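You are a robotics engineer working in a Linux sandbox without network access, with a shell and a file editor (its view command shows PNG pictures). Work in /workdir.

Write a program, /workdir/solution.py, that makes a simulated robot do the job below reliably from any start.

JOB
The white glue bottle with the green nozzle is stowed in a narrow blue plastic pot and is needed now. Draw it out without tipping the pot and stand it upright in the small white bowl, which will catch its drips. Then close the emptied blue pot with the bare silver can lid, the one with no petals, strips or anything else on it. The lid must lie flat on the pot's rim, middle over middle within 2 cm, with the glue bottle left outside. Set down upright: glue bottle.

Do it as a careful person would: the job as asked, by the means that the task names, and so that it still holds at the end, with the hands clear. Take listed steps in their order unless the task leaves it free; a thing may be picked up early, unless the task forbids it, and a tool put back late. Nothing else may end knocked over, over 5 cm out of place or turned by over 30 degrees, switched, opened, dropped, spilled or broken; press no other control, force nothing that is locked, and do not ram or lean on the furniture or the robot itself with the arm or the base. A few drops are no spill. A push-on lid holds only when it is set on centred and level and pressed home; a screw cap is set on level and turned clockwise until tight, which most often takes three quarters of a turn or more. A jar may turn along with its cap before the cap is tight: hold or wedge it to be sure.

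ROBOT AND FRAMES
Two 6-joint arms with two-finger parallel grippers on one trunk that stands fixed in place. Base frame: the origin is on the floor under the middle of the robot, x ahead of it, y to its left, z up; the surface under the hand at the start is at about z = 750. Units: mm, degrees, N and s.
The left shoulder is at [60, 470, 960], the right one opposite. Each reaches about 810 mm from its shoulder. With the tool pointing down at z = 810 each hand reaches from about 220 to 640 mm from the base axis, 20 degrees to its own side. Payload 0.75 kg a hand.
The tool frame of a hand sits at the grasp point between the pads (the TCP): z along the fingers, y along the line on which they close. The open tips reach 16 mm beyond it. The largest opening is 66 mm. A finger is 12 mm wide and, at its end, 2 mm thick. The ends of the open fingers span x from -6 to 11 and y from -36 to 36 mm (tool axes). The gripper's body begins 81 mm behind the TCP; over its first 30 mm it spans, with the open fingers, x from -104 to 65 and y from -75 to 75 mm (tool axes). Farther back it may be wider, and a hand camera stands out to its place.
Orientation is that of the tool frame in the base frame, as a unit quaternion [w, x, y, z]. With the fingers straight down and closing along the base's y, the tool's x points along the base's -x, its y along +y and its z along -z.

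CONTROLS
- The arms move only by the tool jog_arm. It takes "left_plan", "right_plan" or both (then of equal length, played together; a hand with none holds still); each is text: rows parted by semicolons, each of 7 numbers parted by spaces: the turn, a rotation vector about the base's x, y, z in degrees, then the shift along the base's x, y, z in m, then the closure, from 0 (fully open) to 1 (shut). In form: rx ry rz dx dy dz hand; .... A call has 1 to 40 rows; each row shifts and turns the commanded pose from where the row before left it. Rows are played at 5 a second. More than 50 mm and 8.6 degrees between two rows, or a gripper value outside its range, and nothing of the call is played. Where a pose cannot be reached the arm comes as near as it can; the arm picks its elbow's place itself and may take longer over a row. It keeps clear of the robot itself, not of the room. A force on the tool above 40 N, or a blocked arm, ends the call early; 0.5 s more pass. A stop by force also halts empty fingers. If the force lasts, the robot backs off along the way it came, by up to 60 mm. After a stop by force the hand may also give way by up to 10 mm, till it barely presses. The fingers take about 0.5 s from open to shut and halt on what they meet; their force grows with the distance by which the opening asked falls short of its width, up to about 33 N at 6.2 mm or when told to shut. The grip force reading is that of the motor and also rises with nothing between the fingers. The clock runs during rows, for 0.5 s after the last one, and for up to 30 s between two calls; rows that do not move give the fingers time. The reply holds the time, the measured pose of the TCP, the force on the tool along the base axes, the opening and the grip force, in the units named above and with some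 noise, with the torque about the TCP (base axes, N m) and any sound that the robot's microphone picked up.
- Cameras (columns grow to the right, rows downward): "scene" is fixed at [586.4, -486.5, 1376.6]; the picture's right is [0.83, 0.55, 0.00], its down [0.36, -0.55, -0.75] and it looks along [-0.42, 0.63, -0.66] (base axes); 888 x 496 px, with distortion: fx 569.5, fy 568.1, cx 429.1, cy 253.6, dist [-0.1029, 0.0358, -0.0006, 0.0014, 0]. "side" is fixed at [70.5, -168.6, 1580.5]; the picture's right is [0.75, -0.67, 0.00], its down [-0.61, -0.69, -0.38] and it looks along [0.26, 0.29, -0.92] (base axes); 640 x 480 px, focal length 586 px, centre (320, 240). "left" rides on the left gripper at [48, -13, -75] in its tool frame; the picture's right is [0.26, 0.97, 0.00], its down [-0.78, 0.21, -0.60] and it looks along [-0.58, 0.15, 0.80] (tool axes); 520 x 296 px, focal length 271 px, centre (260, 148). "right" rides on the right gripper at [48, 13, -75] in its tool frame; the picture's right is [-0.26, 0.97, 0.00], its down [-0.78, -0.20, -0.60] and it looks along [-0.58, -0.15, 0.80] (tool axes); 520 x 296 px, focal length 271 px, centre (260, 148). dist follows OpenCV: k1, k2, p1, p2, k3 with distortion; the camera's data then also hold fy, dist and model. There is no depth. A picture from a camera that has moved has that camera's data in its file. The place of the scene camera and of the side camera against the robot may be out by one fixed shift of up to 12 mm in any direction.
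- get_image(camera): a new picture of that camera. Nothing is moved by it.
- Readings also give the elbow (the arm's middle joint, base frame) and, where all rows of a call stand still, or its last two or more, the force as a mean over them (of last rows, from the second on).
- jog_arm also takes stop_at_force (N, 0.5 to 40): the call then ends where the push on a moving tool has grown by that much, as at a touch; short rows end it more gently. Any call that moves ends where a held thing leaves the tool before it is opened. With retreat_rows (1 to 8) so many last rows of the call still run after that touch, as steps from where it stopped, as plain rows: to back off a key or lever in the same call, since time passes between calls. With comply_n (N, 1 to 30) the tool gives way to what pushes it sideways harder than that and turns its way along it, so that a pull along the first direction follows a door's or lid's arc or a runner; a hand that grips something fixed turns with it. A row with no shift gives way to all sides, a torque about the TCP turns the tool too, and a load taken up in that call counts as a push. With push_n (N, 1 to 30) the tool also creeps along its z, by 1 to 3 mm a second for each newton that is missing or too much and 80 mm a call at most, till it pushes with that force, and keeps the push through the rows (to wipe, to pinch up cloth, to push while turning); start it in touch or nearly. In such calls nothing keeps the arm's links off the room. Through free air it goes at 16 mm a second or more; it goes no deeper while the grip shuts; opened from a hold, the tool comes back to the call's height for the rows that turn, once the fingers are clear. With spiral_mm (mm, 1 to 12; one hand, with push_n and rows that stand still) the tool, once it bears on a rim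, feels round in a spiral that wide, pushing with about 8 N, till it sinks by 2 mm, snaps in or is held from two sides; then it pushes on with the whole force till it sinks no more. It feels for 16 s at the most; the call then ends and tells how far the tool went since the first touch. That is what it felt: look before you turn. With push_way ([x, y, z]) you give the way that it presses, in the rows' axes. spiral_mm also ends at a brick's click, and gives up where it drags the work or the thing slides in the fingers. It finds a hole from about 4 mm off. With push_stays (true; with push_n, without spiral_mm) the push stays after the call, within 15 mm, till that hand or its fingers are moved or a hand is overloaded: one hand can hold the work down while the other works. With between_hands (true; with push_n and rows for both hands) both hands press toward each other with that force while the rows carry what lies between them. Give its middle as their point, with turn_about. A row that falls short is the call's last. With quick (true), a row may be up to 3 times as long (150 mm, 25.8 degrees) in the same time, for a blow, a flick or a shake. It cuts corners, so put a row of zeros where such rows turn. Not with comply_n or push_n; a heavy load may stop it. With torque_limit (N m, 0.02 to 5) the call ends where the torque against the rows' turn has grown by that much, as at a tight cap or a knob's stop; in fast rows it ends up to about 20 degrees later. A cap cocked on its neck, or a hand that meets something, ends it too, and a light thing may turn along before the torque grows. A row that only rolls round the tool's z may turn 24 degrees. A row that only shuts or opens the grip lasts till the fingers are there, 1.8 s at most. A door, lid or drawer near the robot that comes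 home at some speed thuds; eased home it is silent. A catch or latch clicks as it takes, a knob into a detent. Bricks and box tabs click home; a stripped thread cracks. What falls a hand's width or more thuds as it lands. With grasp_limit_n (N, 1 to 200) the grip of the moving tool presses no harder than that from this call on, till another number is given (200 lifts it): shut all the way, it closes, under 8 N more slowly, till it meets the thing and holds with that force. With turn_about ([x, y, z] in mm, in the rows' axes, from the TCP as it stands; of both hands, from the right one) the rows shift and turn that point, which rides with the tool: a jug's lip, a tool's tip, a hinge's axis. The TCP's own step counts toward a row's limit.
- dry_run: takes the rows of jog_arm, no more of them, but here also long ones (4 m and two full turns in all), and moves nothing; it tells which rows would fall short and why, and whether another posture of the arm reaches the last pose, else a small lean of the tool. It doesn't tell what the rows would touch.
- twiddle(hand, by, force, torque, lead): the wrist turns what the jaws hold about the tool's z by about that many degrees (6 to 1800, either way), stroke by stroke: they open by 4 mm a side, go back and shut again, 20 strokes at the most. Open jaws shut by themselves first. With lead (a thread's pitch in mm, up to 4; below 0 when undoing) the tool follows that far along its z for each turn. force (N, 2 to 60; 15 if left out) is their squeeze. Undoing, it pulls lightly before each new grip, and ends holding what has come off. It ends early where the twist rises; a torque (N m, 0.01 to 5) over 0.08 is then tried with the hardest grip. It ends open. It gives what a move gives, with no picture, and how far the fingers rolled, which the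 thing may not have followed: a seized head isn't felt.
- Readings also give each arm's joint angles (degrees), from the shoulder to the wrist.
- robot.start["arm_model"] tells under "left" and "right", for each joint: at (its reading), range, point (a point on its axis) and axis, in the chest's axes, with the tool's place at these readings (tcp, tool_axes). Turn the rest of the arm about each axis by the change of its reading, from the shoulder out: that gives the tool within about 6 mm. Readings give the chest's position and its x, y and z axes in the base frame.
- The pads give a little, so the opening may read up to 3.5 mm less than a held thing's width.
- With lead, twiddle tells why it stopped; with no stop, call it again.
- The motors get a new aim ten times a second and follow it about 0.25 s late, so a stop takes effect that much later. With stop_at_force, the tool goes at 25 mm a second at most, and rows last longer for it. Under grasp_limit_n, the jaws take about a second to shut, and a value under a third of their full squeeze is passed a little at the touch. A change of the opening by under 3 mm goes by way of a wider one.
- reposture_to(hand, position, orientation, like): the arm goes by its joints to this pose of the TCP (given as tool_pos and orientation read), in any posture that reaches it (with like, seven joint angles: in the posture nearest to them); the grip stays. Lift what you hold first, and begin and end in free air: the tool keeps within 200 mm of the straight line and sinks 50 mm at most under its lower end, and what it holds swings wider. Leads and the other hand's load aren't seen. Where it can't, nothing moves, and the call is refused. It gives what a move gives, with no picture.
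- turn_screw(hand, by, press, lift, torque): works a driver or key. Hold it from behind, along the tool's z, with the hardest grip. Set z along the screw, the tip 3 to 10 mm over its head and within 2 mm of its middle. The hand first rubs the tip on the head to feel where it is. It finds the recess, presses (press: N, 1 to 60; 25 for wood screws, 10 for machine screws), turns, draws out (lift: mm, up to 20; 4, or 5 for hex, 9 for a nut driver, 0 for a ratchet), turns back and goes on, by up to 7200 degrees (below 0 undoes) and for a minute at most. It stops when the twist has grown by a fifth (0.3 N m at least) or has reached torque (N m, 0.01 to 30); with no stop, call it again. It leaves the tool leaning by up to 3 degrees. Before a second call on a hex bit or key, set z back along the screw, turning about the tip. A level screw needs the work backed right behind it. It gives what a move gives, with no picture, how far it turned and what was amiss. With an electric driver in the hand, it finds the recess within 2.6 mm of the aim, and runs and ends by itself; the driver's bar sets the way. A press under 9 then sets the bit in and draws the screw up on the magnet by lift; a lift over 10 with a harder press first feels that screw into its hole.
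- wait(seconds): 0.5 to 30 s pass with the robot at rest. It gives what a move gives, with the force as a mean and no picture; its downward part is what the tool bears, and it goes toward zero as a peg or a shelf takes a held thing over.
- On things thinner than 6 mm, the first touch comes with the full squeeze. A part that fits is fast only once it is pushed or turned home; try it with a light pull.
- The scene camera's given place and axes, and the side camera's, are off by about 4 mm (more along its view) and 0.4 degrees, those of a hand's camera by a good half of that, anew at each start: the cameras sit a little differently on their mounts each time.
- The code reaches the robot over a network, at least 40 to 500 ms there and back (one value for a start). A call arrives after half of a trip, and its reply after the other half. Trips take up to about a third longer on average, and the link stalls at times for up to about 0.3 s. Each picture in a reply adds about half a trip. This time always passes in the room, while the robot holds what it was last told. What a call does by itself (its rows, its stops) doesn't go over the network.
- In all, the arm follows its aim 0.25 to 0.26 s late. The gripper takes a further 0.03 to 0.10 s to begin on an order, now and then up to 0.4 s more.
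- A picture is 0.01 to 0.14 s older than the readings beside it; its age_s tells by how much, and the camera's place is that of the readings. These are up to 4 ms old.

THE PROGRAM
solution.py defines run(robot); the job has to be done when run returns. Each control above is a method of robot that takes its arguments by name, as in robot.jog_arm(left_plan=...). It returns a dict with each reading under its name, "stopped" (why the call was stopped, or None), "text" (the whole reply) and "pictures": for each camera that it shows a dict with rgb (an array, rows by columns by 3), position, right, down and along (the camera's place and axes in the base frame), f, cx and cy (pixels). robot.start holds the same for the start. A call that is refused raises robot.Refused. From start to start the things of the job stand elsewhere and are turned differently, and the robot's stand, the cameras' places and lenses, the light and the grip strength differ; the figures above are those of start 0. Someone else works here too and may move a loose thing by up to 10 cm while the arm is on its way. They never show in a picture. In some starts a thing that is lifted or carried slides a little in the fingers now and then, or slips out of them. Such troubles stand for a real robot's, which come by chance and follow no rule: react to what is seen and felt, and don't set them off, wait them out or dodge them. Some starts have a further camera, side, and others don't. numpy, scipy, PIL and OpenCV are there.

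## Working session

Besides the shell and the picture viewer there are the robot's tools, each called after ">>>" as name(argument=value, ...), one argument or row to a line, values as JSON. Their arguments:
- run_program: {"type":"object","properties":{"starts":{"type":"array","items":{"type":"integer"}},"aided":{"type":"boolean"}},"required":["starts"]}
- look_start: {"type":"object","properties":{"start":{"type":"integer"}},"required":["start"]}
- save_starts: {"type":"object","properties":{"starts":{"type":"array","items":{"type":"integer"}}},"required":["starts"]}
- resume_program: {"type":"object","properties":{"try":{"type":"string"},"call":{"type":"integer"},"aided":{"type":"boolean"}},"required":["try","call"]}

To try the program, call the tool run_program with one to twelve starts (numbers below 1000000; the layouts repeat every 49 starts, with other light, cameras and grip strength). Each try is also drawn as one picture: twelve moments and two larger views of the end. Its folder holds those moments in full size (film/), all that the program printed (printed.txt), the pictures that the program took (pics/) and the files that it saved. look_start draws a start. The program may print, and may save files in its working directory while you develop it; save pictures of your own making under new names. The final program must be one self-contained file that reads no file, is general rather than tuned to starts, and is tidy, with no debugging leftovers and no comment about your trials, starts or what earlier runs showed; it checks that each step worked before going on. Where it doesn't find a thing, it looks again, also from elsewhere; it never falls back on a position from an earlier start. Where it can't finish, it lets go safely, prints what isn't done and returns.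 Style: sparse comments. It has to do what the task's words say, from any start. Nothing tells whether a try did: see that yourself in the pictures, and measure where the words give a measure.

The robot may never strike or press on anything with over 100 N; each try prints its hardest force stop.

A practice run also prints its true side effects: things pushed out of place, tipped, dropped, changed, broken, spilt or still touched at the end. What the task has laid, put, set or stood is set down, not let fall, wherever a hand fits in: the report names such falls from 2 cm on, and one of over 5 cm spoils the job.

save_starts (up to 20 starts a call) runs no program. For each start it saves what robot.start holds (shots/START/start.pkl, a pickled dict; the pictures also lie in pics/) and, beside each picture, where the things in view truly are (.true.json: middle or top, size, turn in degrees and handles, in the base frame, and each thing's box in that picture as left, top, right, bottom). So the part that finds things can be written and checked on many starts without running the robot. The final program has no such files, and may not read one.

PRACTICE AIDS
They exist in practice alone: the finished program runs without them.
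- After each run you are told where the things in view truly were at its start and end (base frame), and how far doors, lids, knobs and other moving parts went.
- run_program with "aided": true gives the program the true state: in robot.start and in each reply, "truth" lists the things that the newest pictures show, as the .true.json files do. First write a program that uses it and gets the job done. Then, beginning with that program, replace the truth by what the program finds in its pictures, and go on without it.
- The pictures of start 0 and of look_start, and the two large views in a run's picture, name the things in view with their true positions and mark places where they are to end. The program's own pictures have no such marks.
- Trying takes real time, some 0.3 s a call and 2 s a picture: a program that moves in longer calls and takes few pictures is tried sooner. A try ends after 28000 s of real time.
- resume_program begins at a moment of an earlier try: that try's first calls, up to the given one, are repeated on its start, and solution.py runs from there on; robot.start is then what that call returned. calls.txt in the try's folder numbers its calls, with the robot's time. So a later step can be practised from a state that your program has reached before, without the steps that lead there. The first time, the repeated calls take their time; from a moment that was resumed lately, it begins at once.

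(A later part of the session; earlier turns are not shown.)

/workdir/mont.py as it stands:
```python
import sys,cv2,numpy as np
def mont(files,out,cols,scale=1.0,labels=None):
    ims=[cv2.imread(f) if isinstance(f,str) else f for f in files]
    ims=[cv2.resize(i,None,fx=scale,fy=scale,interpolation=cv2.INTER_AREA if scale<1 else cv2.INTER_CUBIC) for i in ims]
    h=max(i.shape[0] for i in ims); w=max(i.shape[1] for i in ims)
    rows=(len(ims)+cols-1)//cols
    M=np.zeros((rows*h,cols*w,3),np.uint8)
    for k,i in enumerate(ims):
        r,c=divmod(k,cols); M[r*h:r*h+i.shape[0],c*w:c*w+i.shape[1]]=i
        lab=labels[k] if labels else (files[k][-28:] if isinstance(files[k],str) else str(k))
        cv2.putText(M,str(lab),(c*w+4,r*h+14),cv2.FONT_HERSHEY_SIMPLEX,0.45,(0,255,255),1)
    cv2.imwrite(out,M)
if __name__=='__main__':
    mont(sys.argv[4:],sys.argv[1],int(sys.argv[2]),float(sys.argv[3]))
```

>>> run_program(
  starts=[0],
  aided=true,
)

```text
start 0: the program ran to its end; ended at 39 s after 45 calls; force stops 0; side effects: none; picture: runs/004_start0/film.png
truly, at the start (base frame, mm): glue bottle middle [470.0, 40.0, 812.0], turned -90.0 degrees; bead bowl top [362.0, 156.0, 757.0], turned 138.0 degrees; bare can lid middle [380.0, -160.0, 836.0], turned -90.0 degrees; plastic pot middle [470.0, 40.0, 796.0], turned -90.0 degrees; bead jar middle [380.0, -160.0, 792.0], turned -90.0 degrees; glue nozzle middle [470.0, 40.0, 883.0], turned to 180.0 degrees (shut 0.0, open 180.0); glue bottle collar middle [470.0, 40.0, 865.0], turned -90.0 degrees; bowl middle [362.0, 156.0, 769.0], turned 138.0 degrees; paper sheet middle [583.0, -99.0, 750.0]; hot glue stick middle [531.0, 388.0, 884.0], slid to 0.0 (shut 0.0, open 44.0); paper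 sheet middle [570.0, -270.0, 751.0]; paper rose middle [601.0, 120.0, 802.0], turned -90.0 degrees; glue gun switch middle [570.0, 395.0, 907.0], slid to 0.0 (shut 0.0, open 12.0); can lid with two petals middle [660.0, -169.0, 791.0], turned -90.0 degrees; paper rose middle [666.0, -4.0, 801.0], turned -90.0 degrees; paper scrap middle [624.0, 150.0, 790.0]
truly, at the end (base frame, mm): glue bottle middle [470.0, 40.0, 812.0], turned -90.0 degrees; bead bowl top [362.0, 156.0, 757.0], turned 138.0 degrees; bare can lid middle [380.0, -160.0, 836.0], turned -90.0 degrees; plastic pot middle [470.0, 40.0, 796.0], turned -90.0 degrees; bead jar middle [380.0, -160.0, 792.0], turned -90.0 degrees; paper sheet middle [570.0, -270.0, 751.0]; hot glue stick middle [531.0, 388.0, 884.0], slid to 0.0 (shut 0.0, open 44.0); paper sheet middle [583.0, -99.0, 750.0]; glue gun switch middle [570.0, 395.0, 907.0], slid to 0.0 (shut 0.0, open 12.0); can lid with two petals middle [660.0, -169.0, 791.0], turned -90.0 degrees; bowl middle [362.0, 156.0, 769.0], turned 138.0 degrees; glue bottle collar middle [470.0, 40.0, 865.0], turned -90.0 degrees; ruler middle [685.0, -254.0, 791.0], turned -121.0 degrees; glue nozzle middle [470.0, 40.0, 883.0], turned to 180.0 degrees (shut 0.0, open 180.0); paper petal middle [694.0, -144.0, 801.0]; paper petal middle [703.0, -166.0, 802.0]
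truly, parts that move: glue nozzle turns from 0 (shut) to 180 (open) degrees: 180 at the start, 180 to 180 on the way, 180 at the end; hot glue stick slides from 0 (shut) to 44 (open) mm: 0 at the start, 0 to 0 on the way, 0 at the end; glue gun switch slides from 0 (shut) to 12 (open) mm: 0 at the start, 0 to 0 on the way, 0 at the end; glue gun trigger slides from 0 (shut) to 10 (open) mm: -0 at the start, -0 to -0 on the way, -0 at the end
-0.4]
go left [362 156 980] err [  0.4  -1.4 -16.8] [ 1.8  1.2 -0.2] None [] 1.4 [50.9, 2.5, 0.0, 110.5, -15.7, 41.9, -150.2] [-0.3, -0.6, -10.0]
go left [362 156 980] err [ 0.9 -1.2  1.2] [-0.1 -0.1  0.1] None [] 1.2 [50.9, 0.3, 0.0, 110.3, -15.6, 42.0, -150.0] [2.3, -2.9, -7.2]
go left [470  40 980] err [-2.1  0.4 11.3] [-1.7 -1.1  0.1] None [] 1.9 [49.7, 28.1, 0.0, 68.8, -12.0, 53.3, -155.4] [-14.8, 16.3, -5.7]
go left [470  40 980] err [ 0.6 -1.   0.4] [ 0.   0.1 -0. ] None [] 0.9 [49.6, 30.3, 0.0, 66.5, -11.7, 55.3, -156.2] [-15.2, 17.2, -5.4]
go left [ 330  300 1020] err [ 4.7 -3.8  1. ] [0.1 0.2 0.1] None [] 4.1 [33.4, -23.9, 0.0, 126.2, -2.3, 47.9, -175.5] [11.2, -8.1, 1.9]
t: 30.7
left_tool_pos: [333.6, 297.7, 1020.1]
left_orientation: [0.064, 0.934, -0.249, 0.247]
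left_ft_force: [9.6, -5.8, 0.6]
left_torque: [-0.27, -0.25, -0.03]
left_width: 66.4
left_gripper_force: 0.1
left_joint angles: [33.3, -24.0, 0.0, 126.4, -2.5, 48.2, -175.4]
left_elbow: [6.1, 506.2, 1257.8]
right_tool_pos: [341.1, -340.1, 928.6]
right_orientation: [0.057, 0.065, 0.766, 0.637]
right_ft_force: [3.0, 1.0, 4.2]
right_torque: [-0.35, 0.0, -0.21]
right_width: 66.0
right_gripper_force: 0.0
right_joint angles: [-14.4, 13.8, 0.0, 141.4, -98.5, -82.3, 114.6]
right_elbow: [187.0, -502.5, 1239.5]
chest position: [-0.1, 0.1, 960.0]
chest axes: [[1.0, 0.0, 0.0], [0.0, 1.0, 0.0], [0.0, 0.0, 1.0]]
go right [ 340 -340  900] err [-2.   1.   2.4] [0.4 0.4 0.2] None [] 1.6 [-14.4, 20.2, 0.0, 141.7, -97.6, -82.2, 108.6] [3.1, -0.9, 5.8]
go right [ 340 -340  900] err [-1.9  0.6 -1.1] [ 0.3  0.2 -0. ] None [] 0.8 [-14.6, 20.9, 0.0, 141.7, -97.3, -82.1, 107.7] [-3.5, 1.2, 5.6]
go right [ 340 -340  870] err [-0.3 -0.3  0.6] [0.1 0.3 0.2] None [] 1.1 [-14.6, 27.5, 0.0, 140.4, -96.8, -81.2, 102.5] [-4.8, 1.6, 6.8]
go right [ 340 -340  870] err [ 0.8 -0.3 -0.9] [-0.  -0.2 -0.2] None [] 0.8 [-14.6, 27.8, 0.0, 140.3, -96.4, -81.1, 101.7] [-2.8, -0.5, 5.9]
go right [ 360 -290  850] err [-1.2 -1.1 -0.4] [-0.1  0.1 -0.3] None [] 1.6 [-3.1, 32.7, 0.0, 137.4, -84.7, -78.8, 100.1] [-7.2, -0.6, 8.4]
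go right [ 360 -290  850] err [-0.2  0.7 -1. ] [-0.3  0.2 -0.2] None [] 1.0 [-2.8, 32.8, 0.0, 137.1, -84.5, -78.6, 100.3] [-7.7, -1.1, 5.3]
go right [ 370 -240  845] err [ 0.5 -1.8  0.5] [ 0.  -0.4  0.1] None [] 1.5 [7.1, 34.4, 0.0, 134.0, -75.3, -77.0, 101.0] [-7.3, -2.6, 8.1]
go right [ 370 -240  845] err [0.6 0.6 0.1] [-0.   0.1  0.2] None [] 0.8 [7.5, 34.5, 0.0, 133.8, -75.0, -76.7, 101.5] [-6.6, -2.2, 8.0]
```

```bash
cd /workdir; R=runs/004_start0; ls $R $R/pics; cat $R/printed.txt | head -120; cat $R/calls.txt | cut -c1-150 | head -20; python3 mont.py v/a.png 3 1.2 $R/pics/*left.png $R/pics/*right.png;  python3 mont.py v/b.png 2 1 $R/pics/*scene.png $R/pics/*side.png
```

```text
runs/004_start0:
calls.txt
film
film.png
log.pkl
pics
printed.txt
solution.py

runs/004_start0/pics:
000_left.json
000_left.png
000_right.json
000_right.png
000_scene.json
000_scene.png
000_side.json
000_side.png
002_scene.json
002_scene.png
008_left.json
008_left.png
011_left.json
011_left.png
014_left.json
014_left.png
018_left.json
018_left.png
021_left.json
021_left.png
025_left.json
025_left.png
028_left.json
028_left.png
032_left.json
032_left.png
033_scene.json
033_scene.png
039_right.json
039_right.png
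042_right.json
042_right.png
046_right.json
046_right.png
049_right.json
049_right.png
050_scene.json
050_scene.png
051_side.json
051_side.png
go right [ 330 -330 1000] err [0.7 1.6 1. ] [0.2 1.4 0. ] None [] 2.4 [27.1, -8.1, 0.0, 110.6, 0.8, 78.8, -3.1] [12.0, 7.2, 2.7]
t: 2.6
left_tool_pos: [323.2, 146.0, 1045.0]
left_orientation: [-0.003, 0.001, 1.0, 0.005]
left_ft_force: [-3.0, 3.2, -3.1]
left_torque: [-0.27, -0.29, 0.02]
left_width: 66.4
left_gripper_force: 0.1
left_joint angles: [50.9, 11.8, 0.0, 77.5, -0.1, 91.3, 50.8]
left_elbow: [135.5, 375.2, 1242.5]
right_tool_pos: [330.7, -328.4, 1001.0]
right_orientation: [-0.011, -0.259, 0.966, 0.005]
right_ft_force: [12.0, 7.2, 2.7]
right_torque: [-0.17, 0.31, -0.03]
right_width: 66.0
right_gripper_force: 0.0
right_joint angles: [27.1, -8.1, 0.0, 110.6, 0.8, 78.8, -3.1]
right_elbow: [74.0, -462.3, 1266.4]
right joints allow a turn about the tool's z of: [170.0, -170.0]
chest position: [-0.1, 0.1, 960.0]
chest axes: [[1.0, 0.0, 0.0], [0.0, 1.0, 0.0], [0.0, 0.0, 1.0]]
taken
left hand would fall short: row 1 (row 1: joint 6 at its end (1 is at the shoulder); short by 1.0 mm and 45.0 degrees; another posture of the arm reaches the last pose)
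t: 6.2
left_tool_pos: [447.2, 61.4, 1012.3]
left_orientation: [0.063, 0.935, -0.25, 0.242]
left_ft_force: [-9.6, 9.8, -2.0]
left_torque: [0.25, 0.4, 0.14]
left_width: 66.4
left_gripper_force: 0.1
left_joint angles: [50.0, 23.1, 0.0, 71.9, -11.6, 58.2, -156.2]
left_elbow: [172.6, 336.2, 1215.3]
right_tool_pos: [330.2, -329.3, 1001.0]
right_orientation: [-0.011, -0.258, 0.966, 0.005]
right_ft_force: [9.7, 6.7, 1.4]
right_torque: [-0.17, 0.22, -0.04]
right_width: 66.0
right_gripper_force: 0.0
right_joint angles: [27.0, -8.3, 0.0, 110.8, 0.9, 78.7, -3.2]
right_elbow: [78.2, -461.3, 1263.6]
chest position: [-0.1, 0.1, 960.0]
chest axes: [[1.0, 0.0, 0.0], [0.0, 1.0, 0.0], [0.0, 0.0, 1.0]]
go left [ 450   60 1020] err [-0.4 -1.  -1.2] [ 0.   0.1 -0. ] None [] 0.8 [50.0, 23.1, 0.0, 70.9, -11.6, 58.1, -156.3] [-13.7, 15.9, -6.8]
go left [ 450   60 1020] err [ 0.6 -0.6 -0.5] [-0.   0.   0.1] None [] 0.7 [49.9, 23.1, 0.0, 70.7, -11.6, 58.2, -156.4] [-10.0, 10.7, -3.9]
go left [470  40 980] err [-1.9  2.2 -0.3] [ 0.5  0.2 -0.3] None [] 0.9 [49.6, 29.6, 0.0, 67.6, -11.9, 55.2, -156.3] [-12.9, 16.0, -3.4]
go left [470  40 980] err [ 1.7 -0.6  0.5] [-0.2 -0.2 -0. ] None [] 0.7 [49.5, 30.1, 0.0, 66.9, -12.0, 54.7, -156.1] [-14.0, 14.0, -2.1]
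go left [470  40 940] err [ 1.8 -1.6  6.1] [-0.7 -0.6 -0.2] None [] 0.9 [49.5, 31.2, 0.0, 72.0, -12.8, 48.0, -154.4] [1.8, -3.8, 6.4]
go left [470  40 940] err [ 1.7  0.  -0.2] [-0.1 -0.1  0.2] None [] 0.7 [49.5, 31.7, 0.0, 72.1, -13.0, 48.2, -154.0] [1.0, -0.2, 3.6]
go left [420 100 980] err [  0.3  -1.2 -18. ] [ 1.7  1.4 -0.1] None [] 1.6 [49.6, 16.7, 0.0, 91.2, -13.5, 46.5, -153.6] [11.5, -14.9, 0.2]
go left [420 100 980] err [-1.3  0.2 -0.1] [0.1 0.1 0.2] None [] 1.5 [49.6, 14.4, 0.0, 91.6, -13.6, 46.5, -153.3] [12.8, -16.1, 0.7]
go left [362 156 980] err [2.4 1.6 6.9] [-0.2 -0.4  0.2] None [] 1.2 [50.5, -0.4, 0.0, 110.1, -15.4, 42.5, -150.6] [11.0, -12.2, 2.0]
go left [362 156 980] err [-0.2  1.   3.1] [-0.3 -0.4 -0.1] None [] 0.9 [50.7, -0.5, 0.0, 111.0, -15.6, 41.6, -150.3] [9.0, -10.2, 2.6]
go left [362 156 900] err [-1.7  0.4 12.5] [-1.5 -0.8 -0.1] None [] 1.4 [50.8, 5.4, 0.0, 119.3, -22.5, 27.1, -141.5] [1.6, -1.5, 6.8]
go left [362 156 900] err [-3.1  2.3 -5.6] [ 0.4  0.5 -0.1] None [] 1.1 [50.9, 7.8, 0.0, 119.3, -22.8, 27.0, -141.3] [-7.5, 10.2, -0.4]
go left [362 156 980] err [  0.4  -1.4 -16.8] [ 1.8  1.2 -0.2] None [] 1.4 [50.9, 2.5, 0.0, 110.5, -15.7, 41.9, -150.2] [-0.3, -0.6, -10.0]
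go left [362 156 980] err [ 0.9 -1.2  1.2] [-0.1 -0.1  0.1] None [] 1.2 [50.9, 0.3, 0.0, 110.3, -15.6, 42.0, -150.0] [2.3, -2.9, -7.2]
go left [470  40 980] err [-2.1  0.4 11.3] [-1.7 -1.1  0.1] None [] 1.9 [49.7, 28.1, 0.0, 68.8, -12.0, 53.3, -155.4] [-14.8, 16.3, -5.7]
go left [470  40 980] err [ 0.6 -1.   0.4] [ 0.   0.1 -0. ] None [] 0.9 [49.6, 30.3, 0.0, 66.5, -11.7, 55.3, -156.2] [-15.2, 17.2, -5.4]
go left [ 330  300 1020] err [ 4.7 -3.8  1. ] [0.1 0.2 0.1] None [] 4.1 [33.4, -23.9, 0.0, 126.2, -2.3, 47.9, -175.5] [11.2, -8.1, 1.9]
t: 30.7
left_tool_pos: [333.6, 297.7, 1020.1]
left_orientation: [0.064, 0.934, -0.249, 0.247]
left_ft_force: [9.6, -5.8, 0.6]
left_torque: [-0.27, -0.25, -0.03]
left_width: 66.4
left_gripper_force: 0.1
left_joint angles: [33.3, -24.0, 0.0, 126.4, -2.5, 48.2, -175.4]
left_elbow: [6.1, 506.2, 1257.8]
right_tool_pos: [341.1, -340.1, 928.6]
right_orientation: [0.057, 0.065, 0.766, 0.637]
right_ft_force: [3.0, 1.0, 4.2]
right_torque: [-0.35, 0.0, -0.21]
right_width: 66.0
right_gripper_force: 0.0
right_joint angles: [-14.4, 13.8, 0.0, 141.4, -98.5, -82.3, 114.6]
right_elbow: [187.0, -502.5, 1239.5]
chest position: [-0.1, 0.1, 960.0]
chest axes: [[1.0, 0.0, 0.0], [0.0, 1.0, 0.0], [0.0, 0.0, 1.0]]
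go right [ 340 -340  900] err [-2.   1.   2.4] [0.4 0.4 0.2] None [] 1.6 [-14.4, 20.2, 0.0, 141.7, -97.6, -82.2, 108.6] [3.1, -0.9, 5.8]
go right [ 340 -340  900] err [-1.9  0.6 -1.1] [ 0.3  0.2 -0. ] None [] 0.8 [-14.6, 20.9, 0.0, 141.7, -97.3, -82.1, 107.7] [-3.5, 1.2, 5.6]
go right [ 340 -340  870] err [-0.3 -0.3  0.6] [0.1 0.3 0.2] None [] 1.1 [-14.6, 27.5, 0.0, 140.4, -96.8, -81.2, 102.5] [-4.8, 1.6, 6.8]
go right [ 340 -340  870] err [ 0.8 -0.3 -0.9] [-0.  -0.2 -0.2] None [] 0.8 [-14.6, 27.8, 0.0, 140.3, -96.4, -81.1, 101.7] [-2.8, -0.5, 5.9]
go right [ 360 -290  850] err [-1.2 -1.1 -0.4] [-0.1  0.1 -0.3] None [] 1.6 [-3.1, 32.7, 0.0, 137.4, -84.7, -78.8, 100.1] [-7.2, -0.6, 8.4]
go right [ 360 -290  850] err [-0.2  0.7 -1. ] [-0.3  0.2 -0.2] None [] 1.0 [-2.8, 32.8, 0.0, 137.1, -84.5, -78.6, 100.3] [-7.7, -1.1, 5.3]
go right [ 370 -240  845] err [ 0.5 -1.8  0.5] [ 0.  -0.4  0.1] None [] 1.5 [7.1, 34.4, 0.0, 134.0, -75.3, -77.0, 101.0] [-7.3, -2.6, 8.1]
go right [ 370 -240  845] err [0.6 0.6 0.1] [-0.   0.1  0.2] None [] 0.8 [7.5, 34.5, 0.0, 133.8, -75.0, -76.7, 101.5] [-6.6, -2.2, 8.0]
1 2.6 s jog_arm
2 2.7 s get_image
3 2.8 s dry_run
4 6.2 s reposture_to
5 7.0 s jog_arm
6 7.8 s jog_arm
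7 7.9 s get_image
8 8.9 s jog_arm
9 9.7 s jog_arm
10 9.7 s get_image
11 10.7 s jog_arm
12 11.5 s jog_arm
13 11.5 s get_image
14 12.9 s jog_arm
15 13.8 s jog_arm
16 13.9 s get_image
17 15.3 s jog_arm
18 16.1 s jog_arm
19 16.1 s get_image
20 17.6 s jog_arm
```

View /workdir/v/a.png

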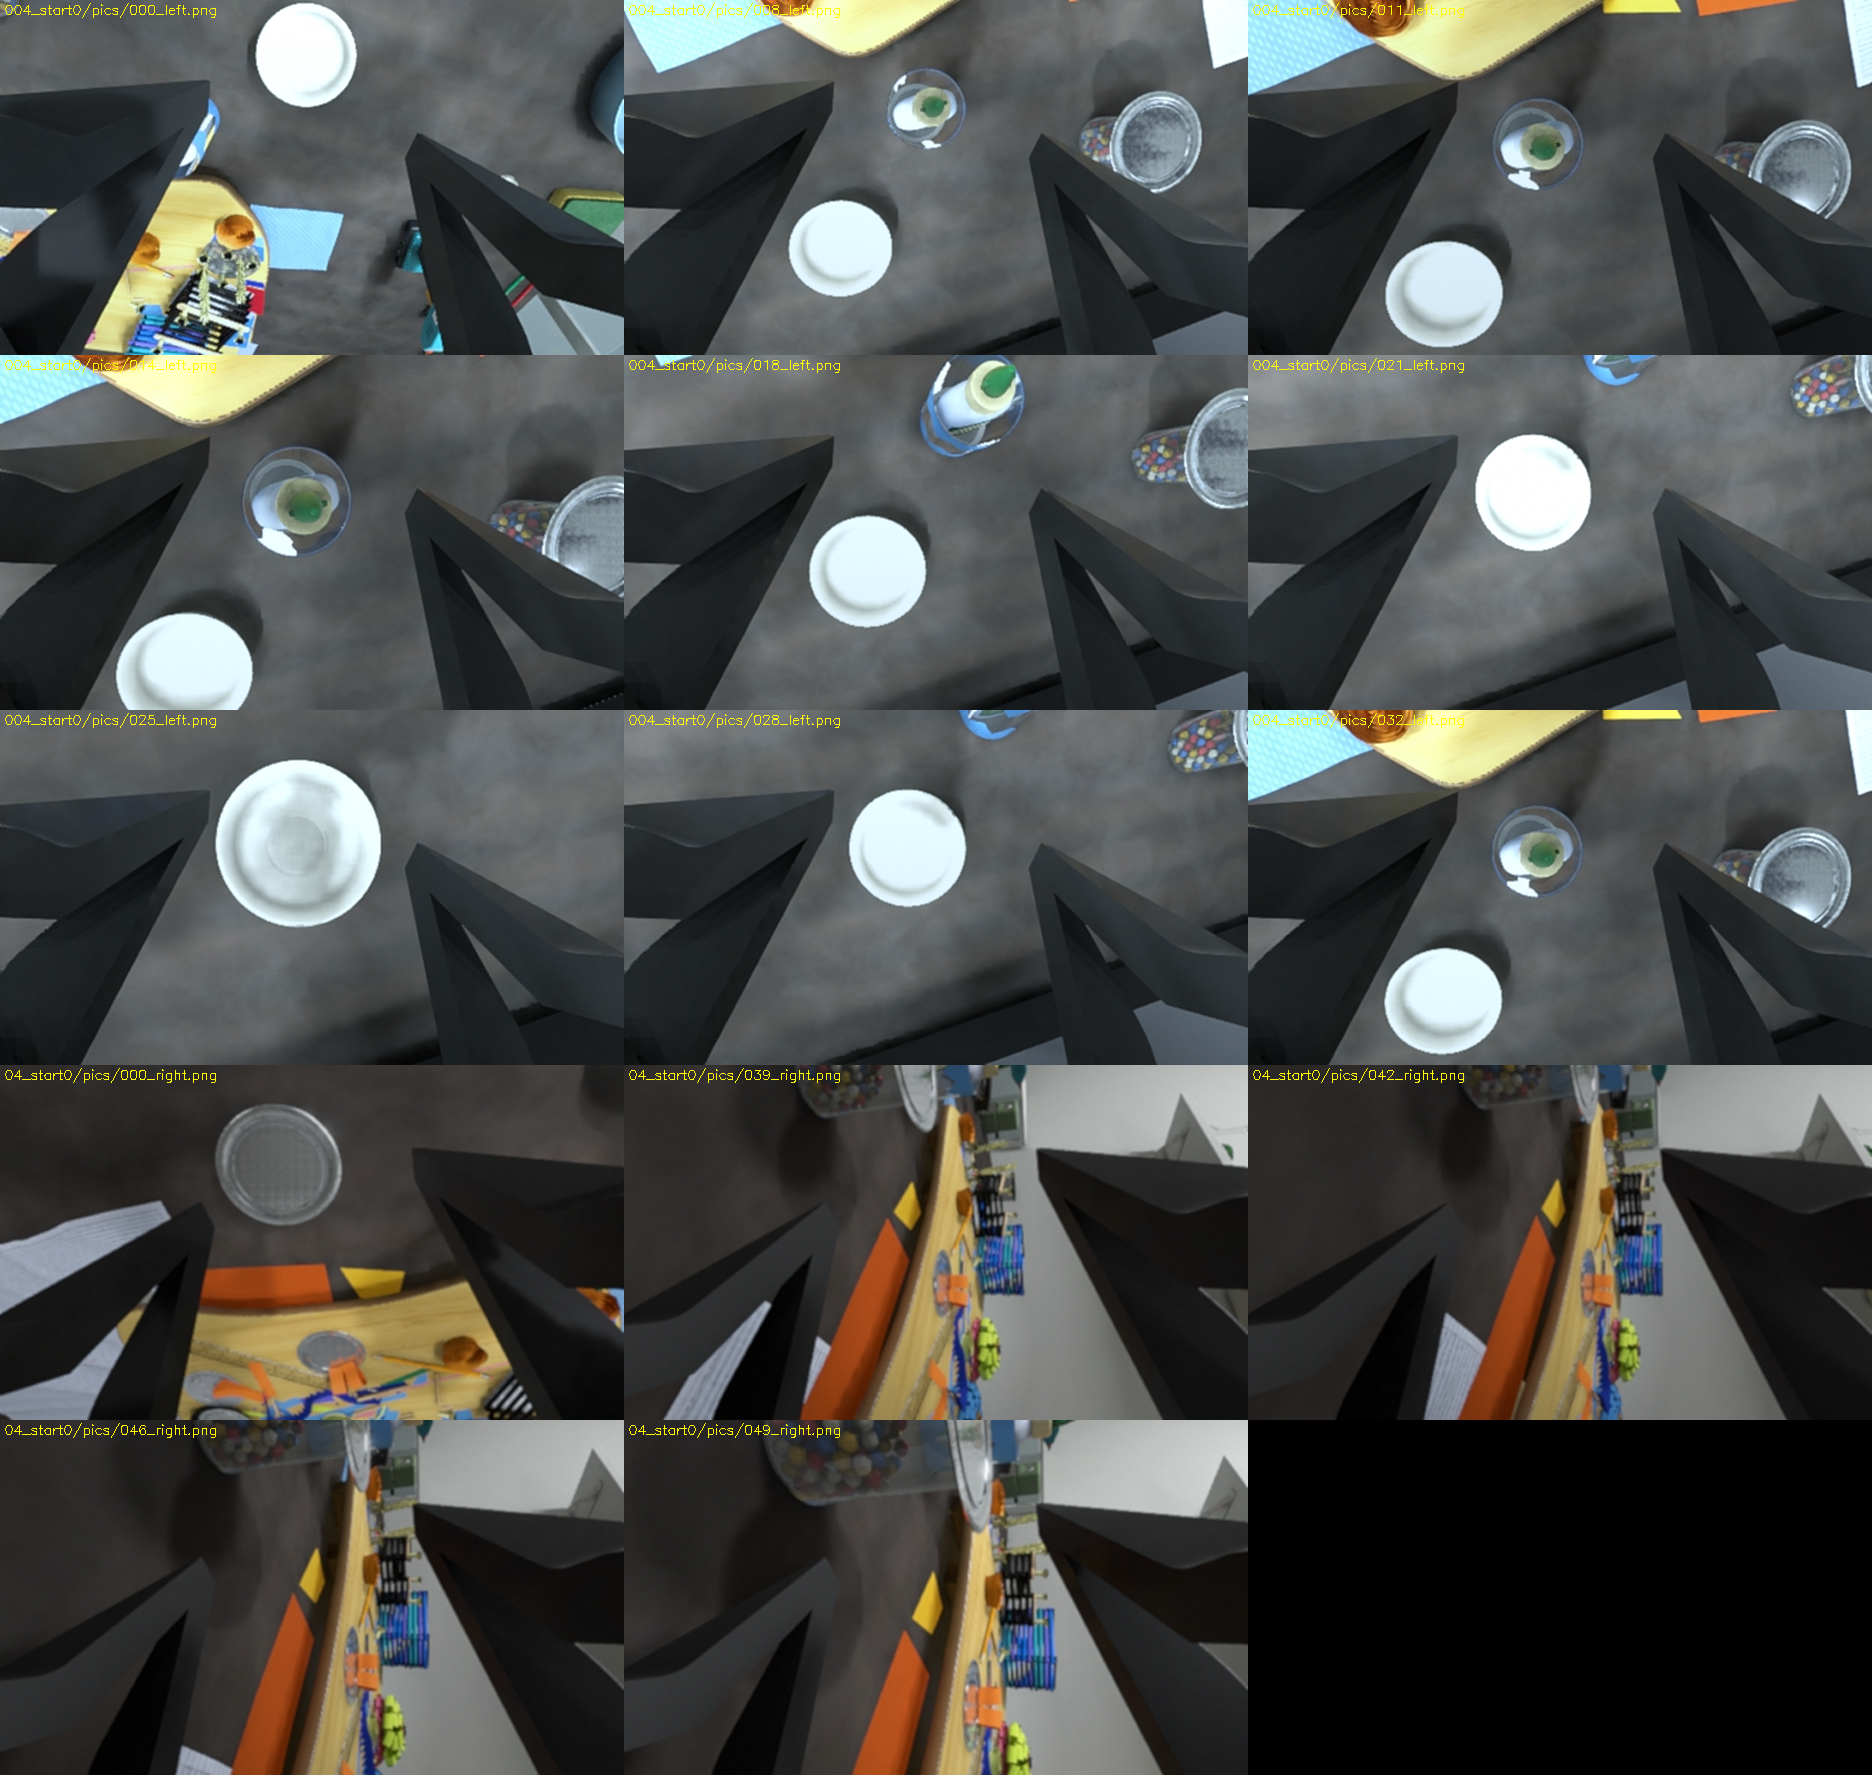

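View /workdir/v/b.png

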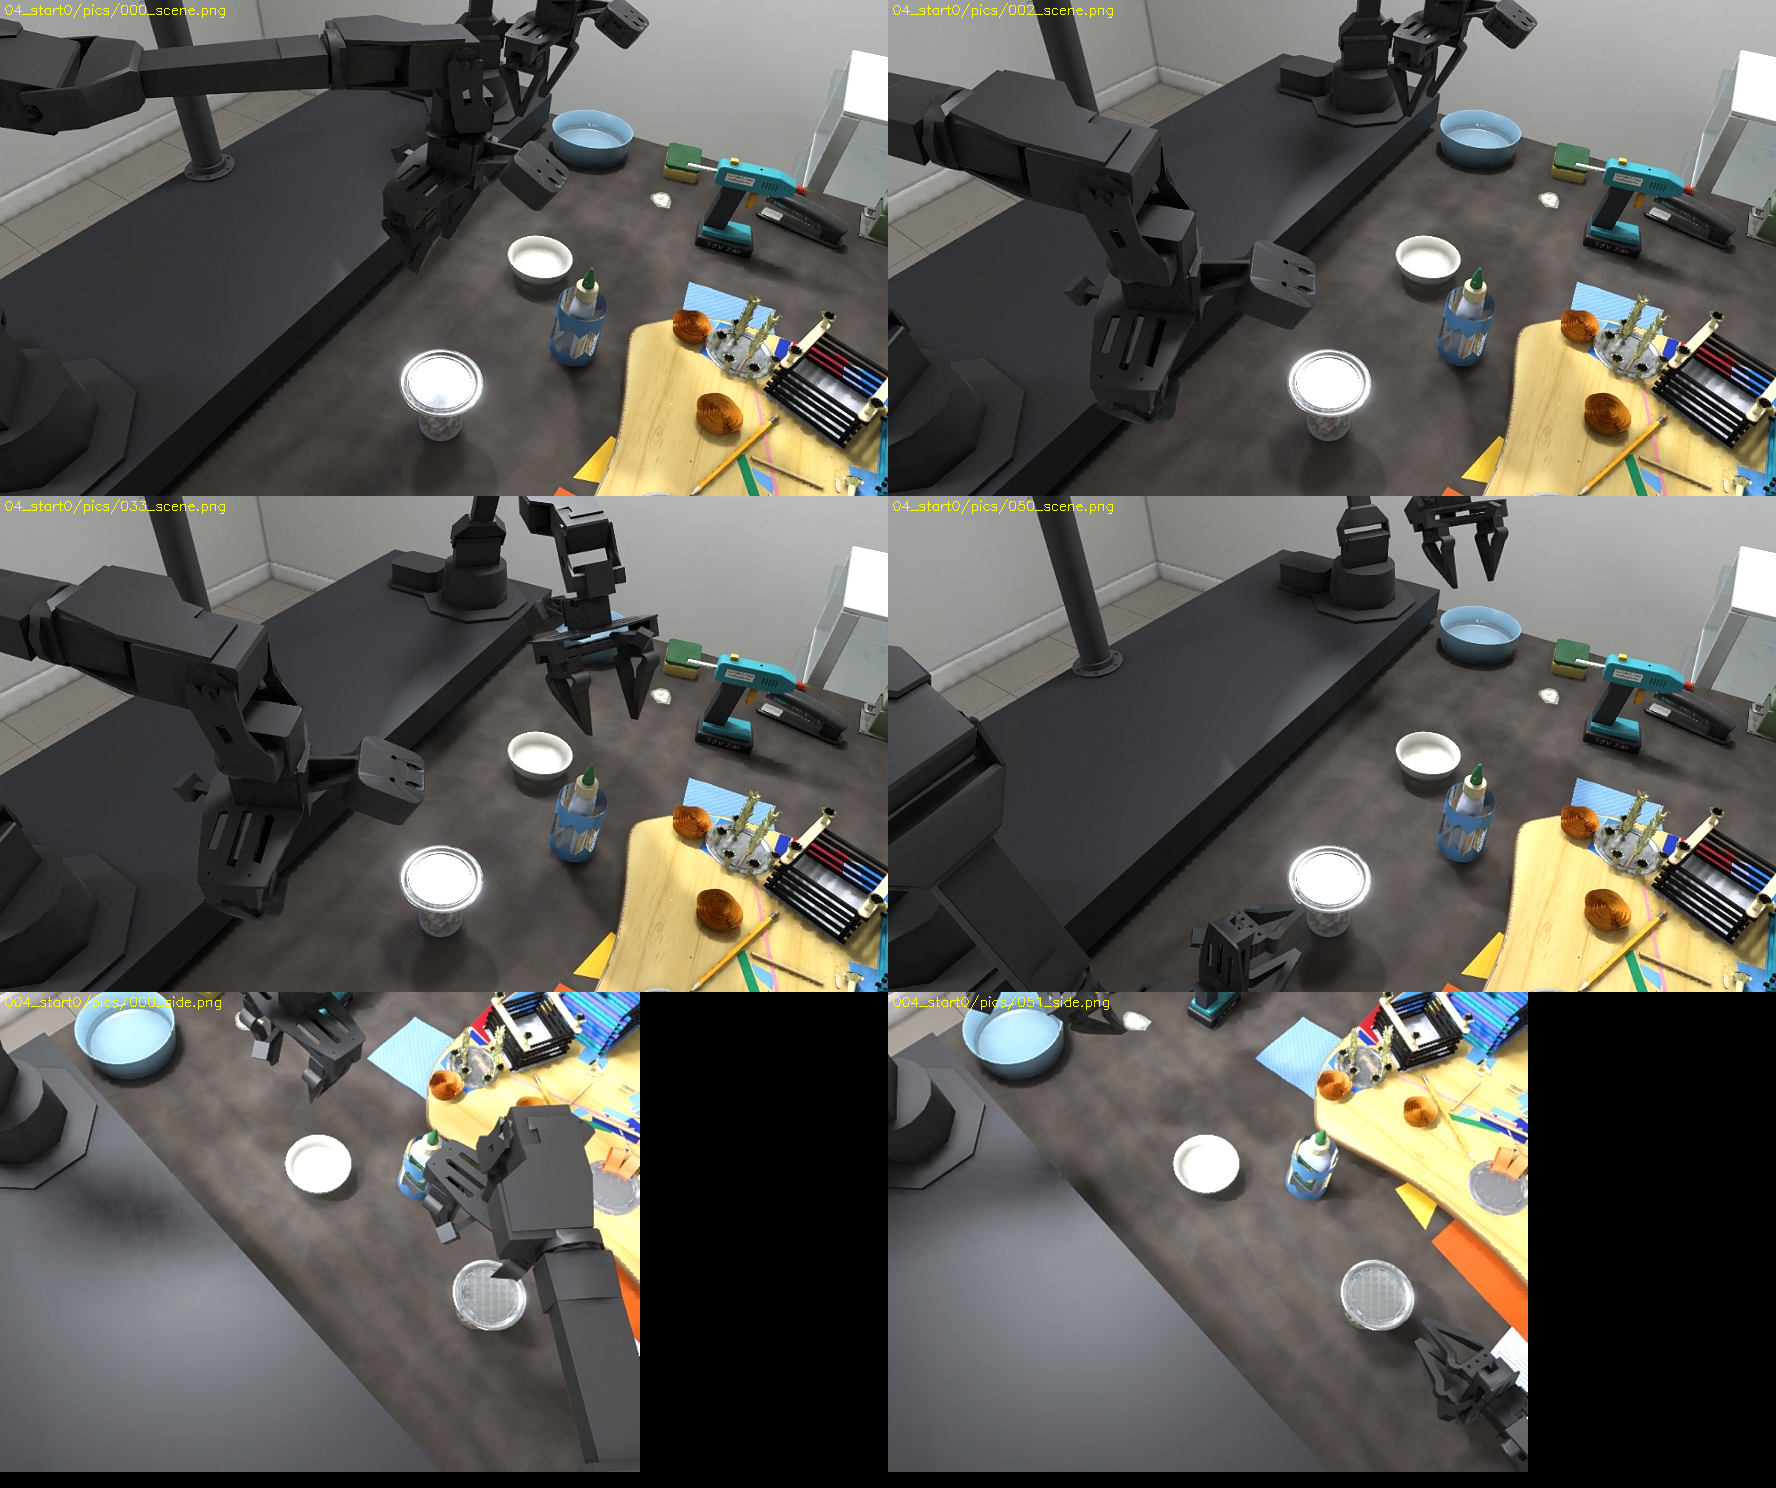

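```bash
cd /workdir; cat > pnp.py <<'EOF'
import numpy as np, pickle, json, cv2
from scipy.spatial.transform import Rotation as Rot
from scipy.optimize import least_squares
np.set_printoptions(precision=1,suppress=True,linewidth=170)
A=np.linspace(0,2*np.pi,72,endpoint=False)
def circ(c,r,z): return np.c_[c[0]+r*np.cos(A),c[1]+r*np.sin(A),np.full(72,z)]
def shape(t):
    n=t['name']
    if 'box' not in t: return None
    if n=='bowl': return np.r_[circ(t['centre'],49.5,786),circ(t['centre'],40,765),circ(t['centre'],25,750)]
    if n in('bare can lid','can lid with two petals'): return circ(t['centre'],t['size'][0]/2,t['centre'][2])
    if n in('plastic pot','glue bottle collar'): return np.r_[circ(t['centre'],t['size'][0]/2,t['foot_top_z'][0]),circ(t['centre'],t['size'][0]/2,t['foot_top_z'][1])]
    if n=='paper rose': return np.r_[circ(t['centre'],t['size'][0]/2-1,t['foot_top_z'][0]+3),circ(t['centre'],t['size'][0]/2-3,t['foot_top_z'][1]-8)]
    if n=='paper sheet' : return np.array(t['corners'])
def solve(p,things,tcp):
    Rc=np.array([p['right'],p['down'],p['along']]).T; c=np.array(p['position'])
    S=[(shape(t),t['box']) for t in things if shape(t) is not None]
    H,W=p['rgb'].shape[:2]
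    def res(x):
        dR=Rot.from_rotvec(x[:3],degrees=True).as_matrix()
        cc=tcp+x[3:]+dR@(c-tcp);R=dR@Rc;out=[]
        for P,b in S:
            q=(P-cc)@R;u=q[:,:2]/np.maximum(q[:,2:],1)*p['f']+[p['cx'],p['cy']]
            e=np.r_[u.min(0),u.max(0)]-np.array(b)-[0,0,OFF,OFF]
            ok=np.array([b[0]>1,b[1]>1,b[2]<W-2,b[3]<H-2])
            if not ok.all(): continue
            out+=list(e)
        return np.r_[out,x[3:]/10]
    x=np.zeros(6)
    for fs in(10,3,1): x=least_squares(res,x,loss='cauchy',f_scale=fs).x
    r=res(x)[:-3]
    return x,(np.abs(r)<1.5).sum(),len(r),r
OFF=1
if __name__=='__main__':
    log=pickle.load(open('runs/004_start0/log.pkl','rb'))
    print(log[1][2].keys()); print(log[1][2]['text'][:300])
    for tag,c,r,rd in log:
        if c in('left','right'):
            T=r['truth']; T=T['things'] if isinstance(T,dict) and 'things' in T else T
            x,n,m,e=solve(r['pictures'][c],T,np.array(rd[c+'_tool_pos']))
            print(c,rd[c+'_tool_pos'],x,n,m)
    for s in range(20):
        d=pickle.load(open(f'shots/{s}/start.pkl','rb'))
        for c in('left','right'):
            T=json.load(open(f'shots/{s}/pics/000_{c}.true.json'))['things']
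            x,n,m,e=solve(d['pictures'][c],T,np.array(d[c+'_tool_pos']))
            print(s,c,d[c+'_tool_pos'],x,n,m)
EOF
python3 pnp.py
```

```text
dict_keys(['stopped', 'text', 'taken', 'truth', 'pictures'])
taken
left [450.6, 59.4, 1019.5] [0. 0. 0. 0. 0. 0.] 0 0
left [471.7, 39.4, 980.5] [0. 0. 0. 0. 0. 0.] 0 0
left [471.7, 40.0, 939.8] [0. 0. 0. 0. 0. 0.] 0 0
left [418.7, 100.2, 979.9] [0. 0. 0. 0. 0. 0.] 0 0
left [361.8, 157.0, 983.1] [0. 0. 0. 0. 0. 0.] 0 0
left [358.9, 158.3, 894.4] [0. 0. 0. 0. 0. 0.] 0 0
left [362.9, 154.8, 981.2] [0. 0. 0. 0. 0. 0.] 0 0
left [470.6, 39.0, 980.4] [0. 0. 0. 0. 0. 0.] 0 0
right [338.1, -339.4, 898.9] [0. 0. 0. 0. 0. 0.] 0 0
right [340.8, -340.3, 869.1] [0. 0. 0. 0. 0. 0.] 0 0
right [359.8, -289.3, 849.0] [0. 0. 0. 0. 0. 0.] 0 0
right [370.6, -239.4, 845.1] [0. 0. 0. 0. 0. 0.] 0 0
0 left [323.2, 146.0, 1044.8] [-2.4  2.9 -0.1  3.2 10.3 -2.8] 11 16
0 right [337.9, -104.9, 994.1] [-3.7  2.1  3.   0.3 -7.7 -6.7] 14 24
1 left [262.7, 123.7, 1071.0] [ 1.2 -3.2  1.4  5.7 -1.4 -5.2] 8 8
1 right [261.0, -127.0, 1072.0] [ 1.5  2.6 -3.3  3.7 -0.7 -2.9] 4 4
2 left [348.6, 59.9, 1024.2] [  7.4   3.9   3.3   5.5 -20.5  12.4] 9 16
2 right [317.0, -157.9, 1027.1] [-0.3 -0.2 -1.7  2.5 -5.2 -1.4] 14 20
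3 left [379.8, 175.0, 982.5] [-4.3  4.9  2.  29.5 -1.3 -1.6] 4 4
3 right [319.3, -152.4, 1019.2] [-5.9  0.2 -4.8 15.1 -2.9 -6. ] 4 4
4 left [364.7, 204.9, 974.1] [-5.1  3.8  7.9 18.  -0.5 -2.1] 4 4
4 right [283.4, -62.2, 1060.0] [ 2.2 -0.5 -4.1  2.3 -0.5 -5.1] 4 4
5 left [323.3, 144.1, 1055.3] [-2.8  3.6  0.5  2.5 -3.9 -2.1] 10 16
5 right [272.2, -100.5, 1068.8] [ 2.4 -0.  -2.1  3.4 -3.1 -3.8] 8 8
6 left [336.8, 109.6, 1014.7] [-0.3  0.6  1.   3.   0.3 -3.5] 13 16
6 right [308.3, -174.8, 1064.4] [ 1.5 -0.1 -0.7  3.2 -6.  -5.9] 12 16
7 left [282.8, 64.6, 1052.2] [-1.7  0.2  2.3  0.3  0.8 -1. ] 10 12
7 right [418.1, -324.4, 988.5] [-5.8  2.4  6.1 16.3 15.  27. ] 5 8
8 left [270.5, 105.5, 1069.3] [ 0.4 -4.  -4.3  2.8  1.6 -4.9] 12 12
8 right [268.3, -108.6, 1066.9] [-1.4  0.7  0.9  4.3 -2.9  2.7] 7 8
9 left [336.4, 109.2, 985.4] [ 9.2  1.8 -2.7 24.6 -0.8  0.6] 5 8
9 right [414.2, -264.4, 1004.2] [-6.2  3.1 -2.3 11.9 20.8 20.5] 8 12
10 left [346.8, 72.0, 1034.1] [  0.9  -2.6  -0.9   4.6 -10.3  -6.9] 9 12
10 right [320.2, -151.2, 1027.1] [-2.8 -2.8 -3.8 -0.2  6.3 -5.3] 12 16
11 left [352.2, 226.0, 1027.9] [ 2.1 10.4 -5.1 11.1  0.7 90.3] 5 8
11 right [281.9, -66.9, 1081.4] [ 3.4  0.7 -4.3  3.  -0.8 -2.6] 4 4
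12 left [322.0, 146.9, 1012.0] [  7.8   3.2   2.4  -5.  -42.5  30.7] 7 12
12 right [356.4, -218.4, 975.7] [-0.8 -3.4  3.3  5.2  6.7 -1.6] 14 16
13 left [324.3, 142.7, 1037.1] [  6.    3.2  -0.6   5.6 -42.3  17.2] 8 12
13 right [325.2, -139.9, 1007.1] [-1.   2.2 -0.9 -1.5 -5.3 -2.9] 14 20
14 left [353.8, 223.5, 1028.2] [-0.8  6.5  4.3  2.7  1.  -0.2] 5 8
14 right [280.9, -70.0, 951.8] [-0.1 -0.3 -0.7 -0.6 -2.3 -1.8] 13 16
15 left [316.8, 158.2, 1035.0] [ 9.9  3.3 -5.7 39.4 -0.4  1. ] 6 8
15 right [395.7, -469.3, 1029.7] [0. 0. 0. 0. 0. 0.] 0 0
16 left [343.1, 87.9, 1032.7] [0.6 1.5 0.4 4.5 0.4 0.2] 5 8
16 right [315.0, -162.5, 1079.5] [ 12.2   2.5  -1.8  -0.9 -62.3  -7.4] 6 8
17 left [288.4, 31.5, 1081.3] [-3.8  1.6  1.6 -1.6 -5.4 -2.1] 10 12
17 right [395.9, -470.0, 1036.6] [-5.2 -6.   4.9 -2.2 -3.   4.7] 4 4
18 left [283.6, 61.6, 1067.1] [-1.9 -0.4 -2.4  5.2 -8.9 -3.5] 11 12
18 right [392.7, -234.5, 981.5] [-18.5   4.3 -10.4  23.8 115.1  -3.4] 8 12
19 left [377.1, 235.3, 1058.2] [-1.   5.2 -1.9  6.3 -2.5  0.1] 6 8
19 right [279.0, -78.3, 1040.9] [ 1.8  3.   2.5  1.3 -5.4  0.7] 9 12
```

```bash
cd /workdir; python3 - <<'EOF'
import pickle
log=pickle.load(open('runs/004_start0/log.pkl','rb'))
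print(str(log[1][2]['truth'])[:1500])
print(log[1][3].keys())
EOF
```

```text
[{'name': 'glue bottle', 'centre': [470.0, 40.0, 812.0], 'size': [54.0, 28.0, 116.0], 'yaw': -90.0, 'tilt': 0, 'foot_top_z': [754.0, 870.0]}, {'name': 'bead bowl', 'top': [362.0, 156.0, 757.0], 'size': [47.0, 47.0], 'yaw': 138.0}, {'name': 'bare can lid', 'centre': [380.0, -160.0, 836.0], 'size': [95.0, 95.0, 2.0], 'yaw': -90.0, 'tilt': 0, 'foot_top_z': [835.0, 837.0]}, {'name': 'plastic pot', 'centre': [470.0, 40.0, 796.0], 'size': [63.0, 63.0, 92.0], 'yaw': -90.0, 'tilt': 0, 'foot_top_z': [750.0, 842.0]}, {'name': 'glue nozzle', 'centre': [470.0, 40.0, 883.0], 'handles': [[470.0, 40.0, 882.0]], 'moves': 'turns', 'axis': [0.0, 0.0, 1.0], 'pivot': [470.0, 40.0, 874.0], 'now': 180.0, 'shut_open': [0.0, 180.0]}, {'name': 'glue bottle collar', 'centre': [470.0, 40.0, 865.0], 'size': [28.0, 28.0, 17.0], 'yaw': -90.0, 'tilt': 0, 'foot_top_z': [856.0, 873.0]}, {'name': 'paper rose', 'centre': [601.0, 120.0, 802.0], 'size': [52.0, 52.0, 24.0], 'yaw': -90.0, 'tilt': 0, 'foot_top_z': [790.0, 814.0]}, {'name': 'bead jar', 'centre': [380.0, -160.0, 792.0], 'size': [54.0, 54.0, 85.0], 'yaw': -90.0, 'tilt': 0, 'foot_top_z': [750.0, 835.0]}, {'name': 'bowl', 'centre': [362.0, 156.0, 769.0], 'size': [100.0, 98.0, 37.0], 'yaw': 138.0, 'tilt': 0, 'foot_top_z': [750.0, 787.0]}, {'name': 'tassel stand', 'centre': [672.0, 117.0, 838.0], 'size': [90.0, 93.0, 96.0], 'yaw': -90.0, 'tilt': 0, 'foot_top_z': [790.0, 886.0]}, {'name': 'paper scrap', 'centre': [624.0, 150.0, 790.0], 'corners': [[629.0, 
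dict_keys(['stopped', 'text', 't', 'left_tool_pos', 'left_orientation', 'left_ft_force', 'left_torque', 'left_width', 'left_gripper_force', 'left_joint angles', 'left_elbow', 'right_tool_pos', 'right_orientation', 'right_ft_force', 'right_torque', 'right_width', 'right_gripper_force', 'right_joint angles', 'right_elbow', "left joints allow a turn about the tool's z of", 'chest position', 'chest axes', 'truth', 'pictures'])
```

```bash
cd /workdir; python3 mont.py v/a.png 4 0.9 shots/{1,2,3,4,5,6,7,8,9,10,11,12}/pics/000_right.png shots/{1,2,3,4,5,6,7,8}/pics/000_left.png; python3 - <<'EOF'
import pickle,numpy as np
from scipy.spatial.transform import Rotation as Rot
np.set_printoptions(precision=2,suppress=True,linewidth=170)
for s in range(6):
    d=pickle.load(open(f'shots/{s}/start.pkl','rb'))
    for c in('left','right'):
        p=d['pictures'][c];R=Rot.from_quat(np.roll(d[c+'_orientation'],-1)).as_matrix()
        print(s,c,R.T@(p['position']-d[c+'_tool_pos']),R.T@p['right'],R.T@p['along'],p['f'],p['cx'],p['cy'],p.get('dist'),p['rgb'].shape)
EOF
```

```text
0 left [ 47.73 -12.34 -75.54] [ 0.26  0.97 -0.  ] [-0.58  0.15  0.8 ] 271.3 260.0 148.0 None (296, 520, 3)
0 right [ 46.95  12.2  -75.32] [-0.26  0.97  0.  ] [-0.58 -0.15  0.8 ] 271.3 260.0 148.0 None (296, 520, 3)
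1 left [ 47.3  -12.34 -75.64] [ 0.26  0.97 -0.  ] [-0.58  0.15  0.8 ] 271.3 260.0 148.0 None (296, 520, 3)
1 right [ 47.73  11.74 -75.04] [-0.26  0.97  0.  ] [-0.58 -0.15  0.8 ] 271.3 260.0 148.0 None (296, 520, 3)
2 left [ 47.83 -12.94 -75.16] [0.26 0.97 0.  ] [-0.58  0.15  0.8 ] 271.3 260.0 148.0 None (296, 520, 3)
2 right [ 48.08  13.39 -75.23] [-0.26  0.97  0.  ] [-0.58 -0.15  0.8 ] 271.3 260.0 148.0 None (296, 520, 3)
3 left [ 48.08 -12.24 -75.29] [ 0.26  0.97 -0.  ] [-0.58  0.15  0.8 ] 271.3 260.0 148.0 None (296, 520, 3)
3 right [ 46.68  13.19 -75.44] [-0.26  0.97  0.  ] [-0.58 -0.15  0.8 ] 271.3 260.0 148.0 None (296, 520, 3)
4 left [ 47.65 -13.29 -75.62] [ 0.26  0.97 -0.  ] [-0.58  0.15  0.8 ] 271.3 260.0 148.0 None (296, 520, 3)
4 right [ 48.53  12.54 -75.24] [-0.26  0.97  0.  ] [-0.58 -0.15  0.8 ] 271.3 260.0 148.0 None (296, 520, 3)
5 left [ 47.68 -13.04 -75.55] [0.26 0.97 0.  ] [-0.58  0.15  0.8 ] 271.3 260.0 148.0 None (296, 520, 3)
5 right [ 48.28  13.15 -75.25] [-0.26  0.97  0.  ] [-0.58 -0.15  0.8 ] 271.3 260.0 148.0 None (296, 520, 3)
```

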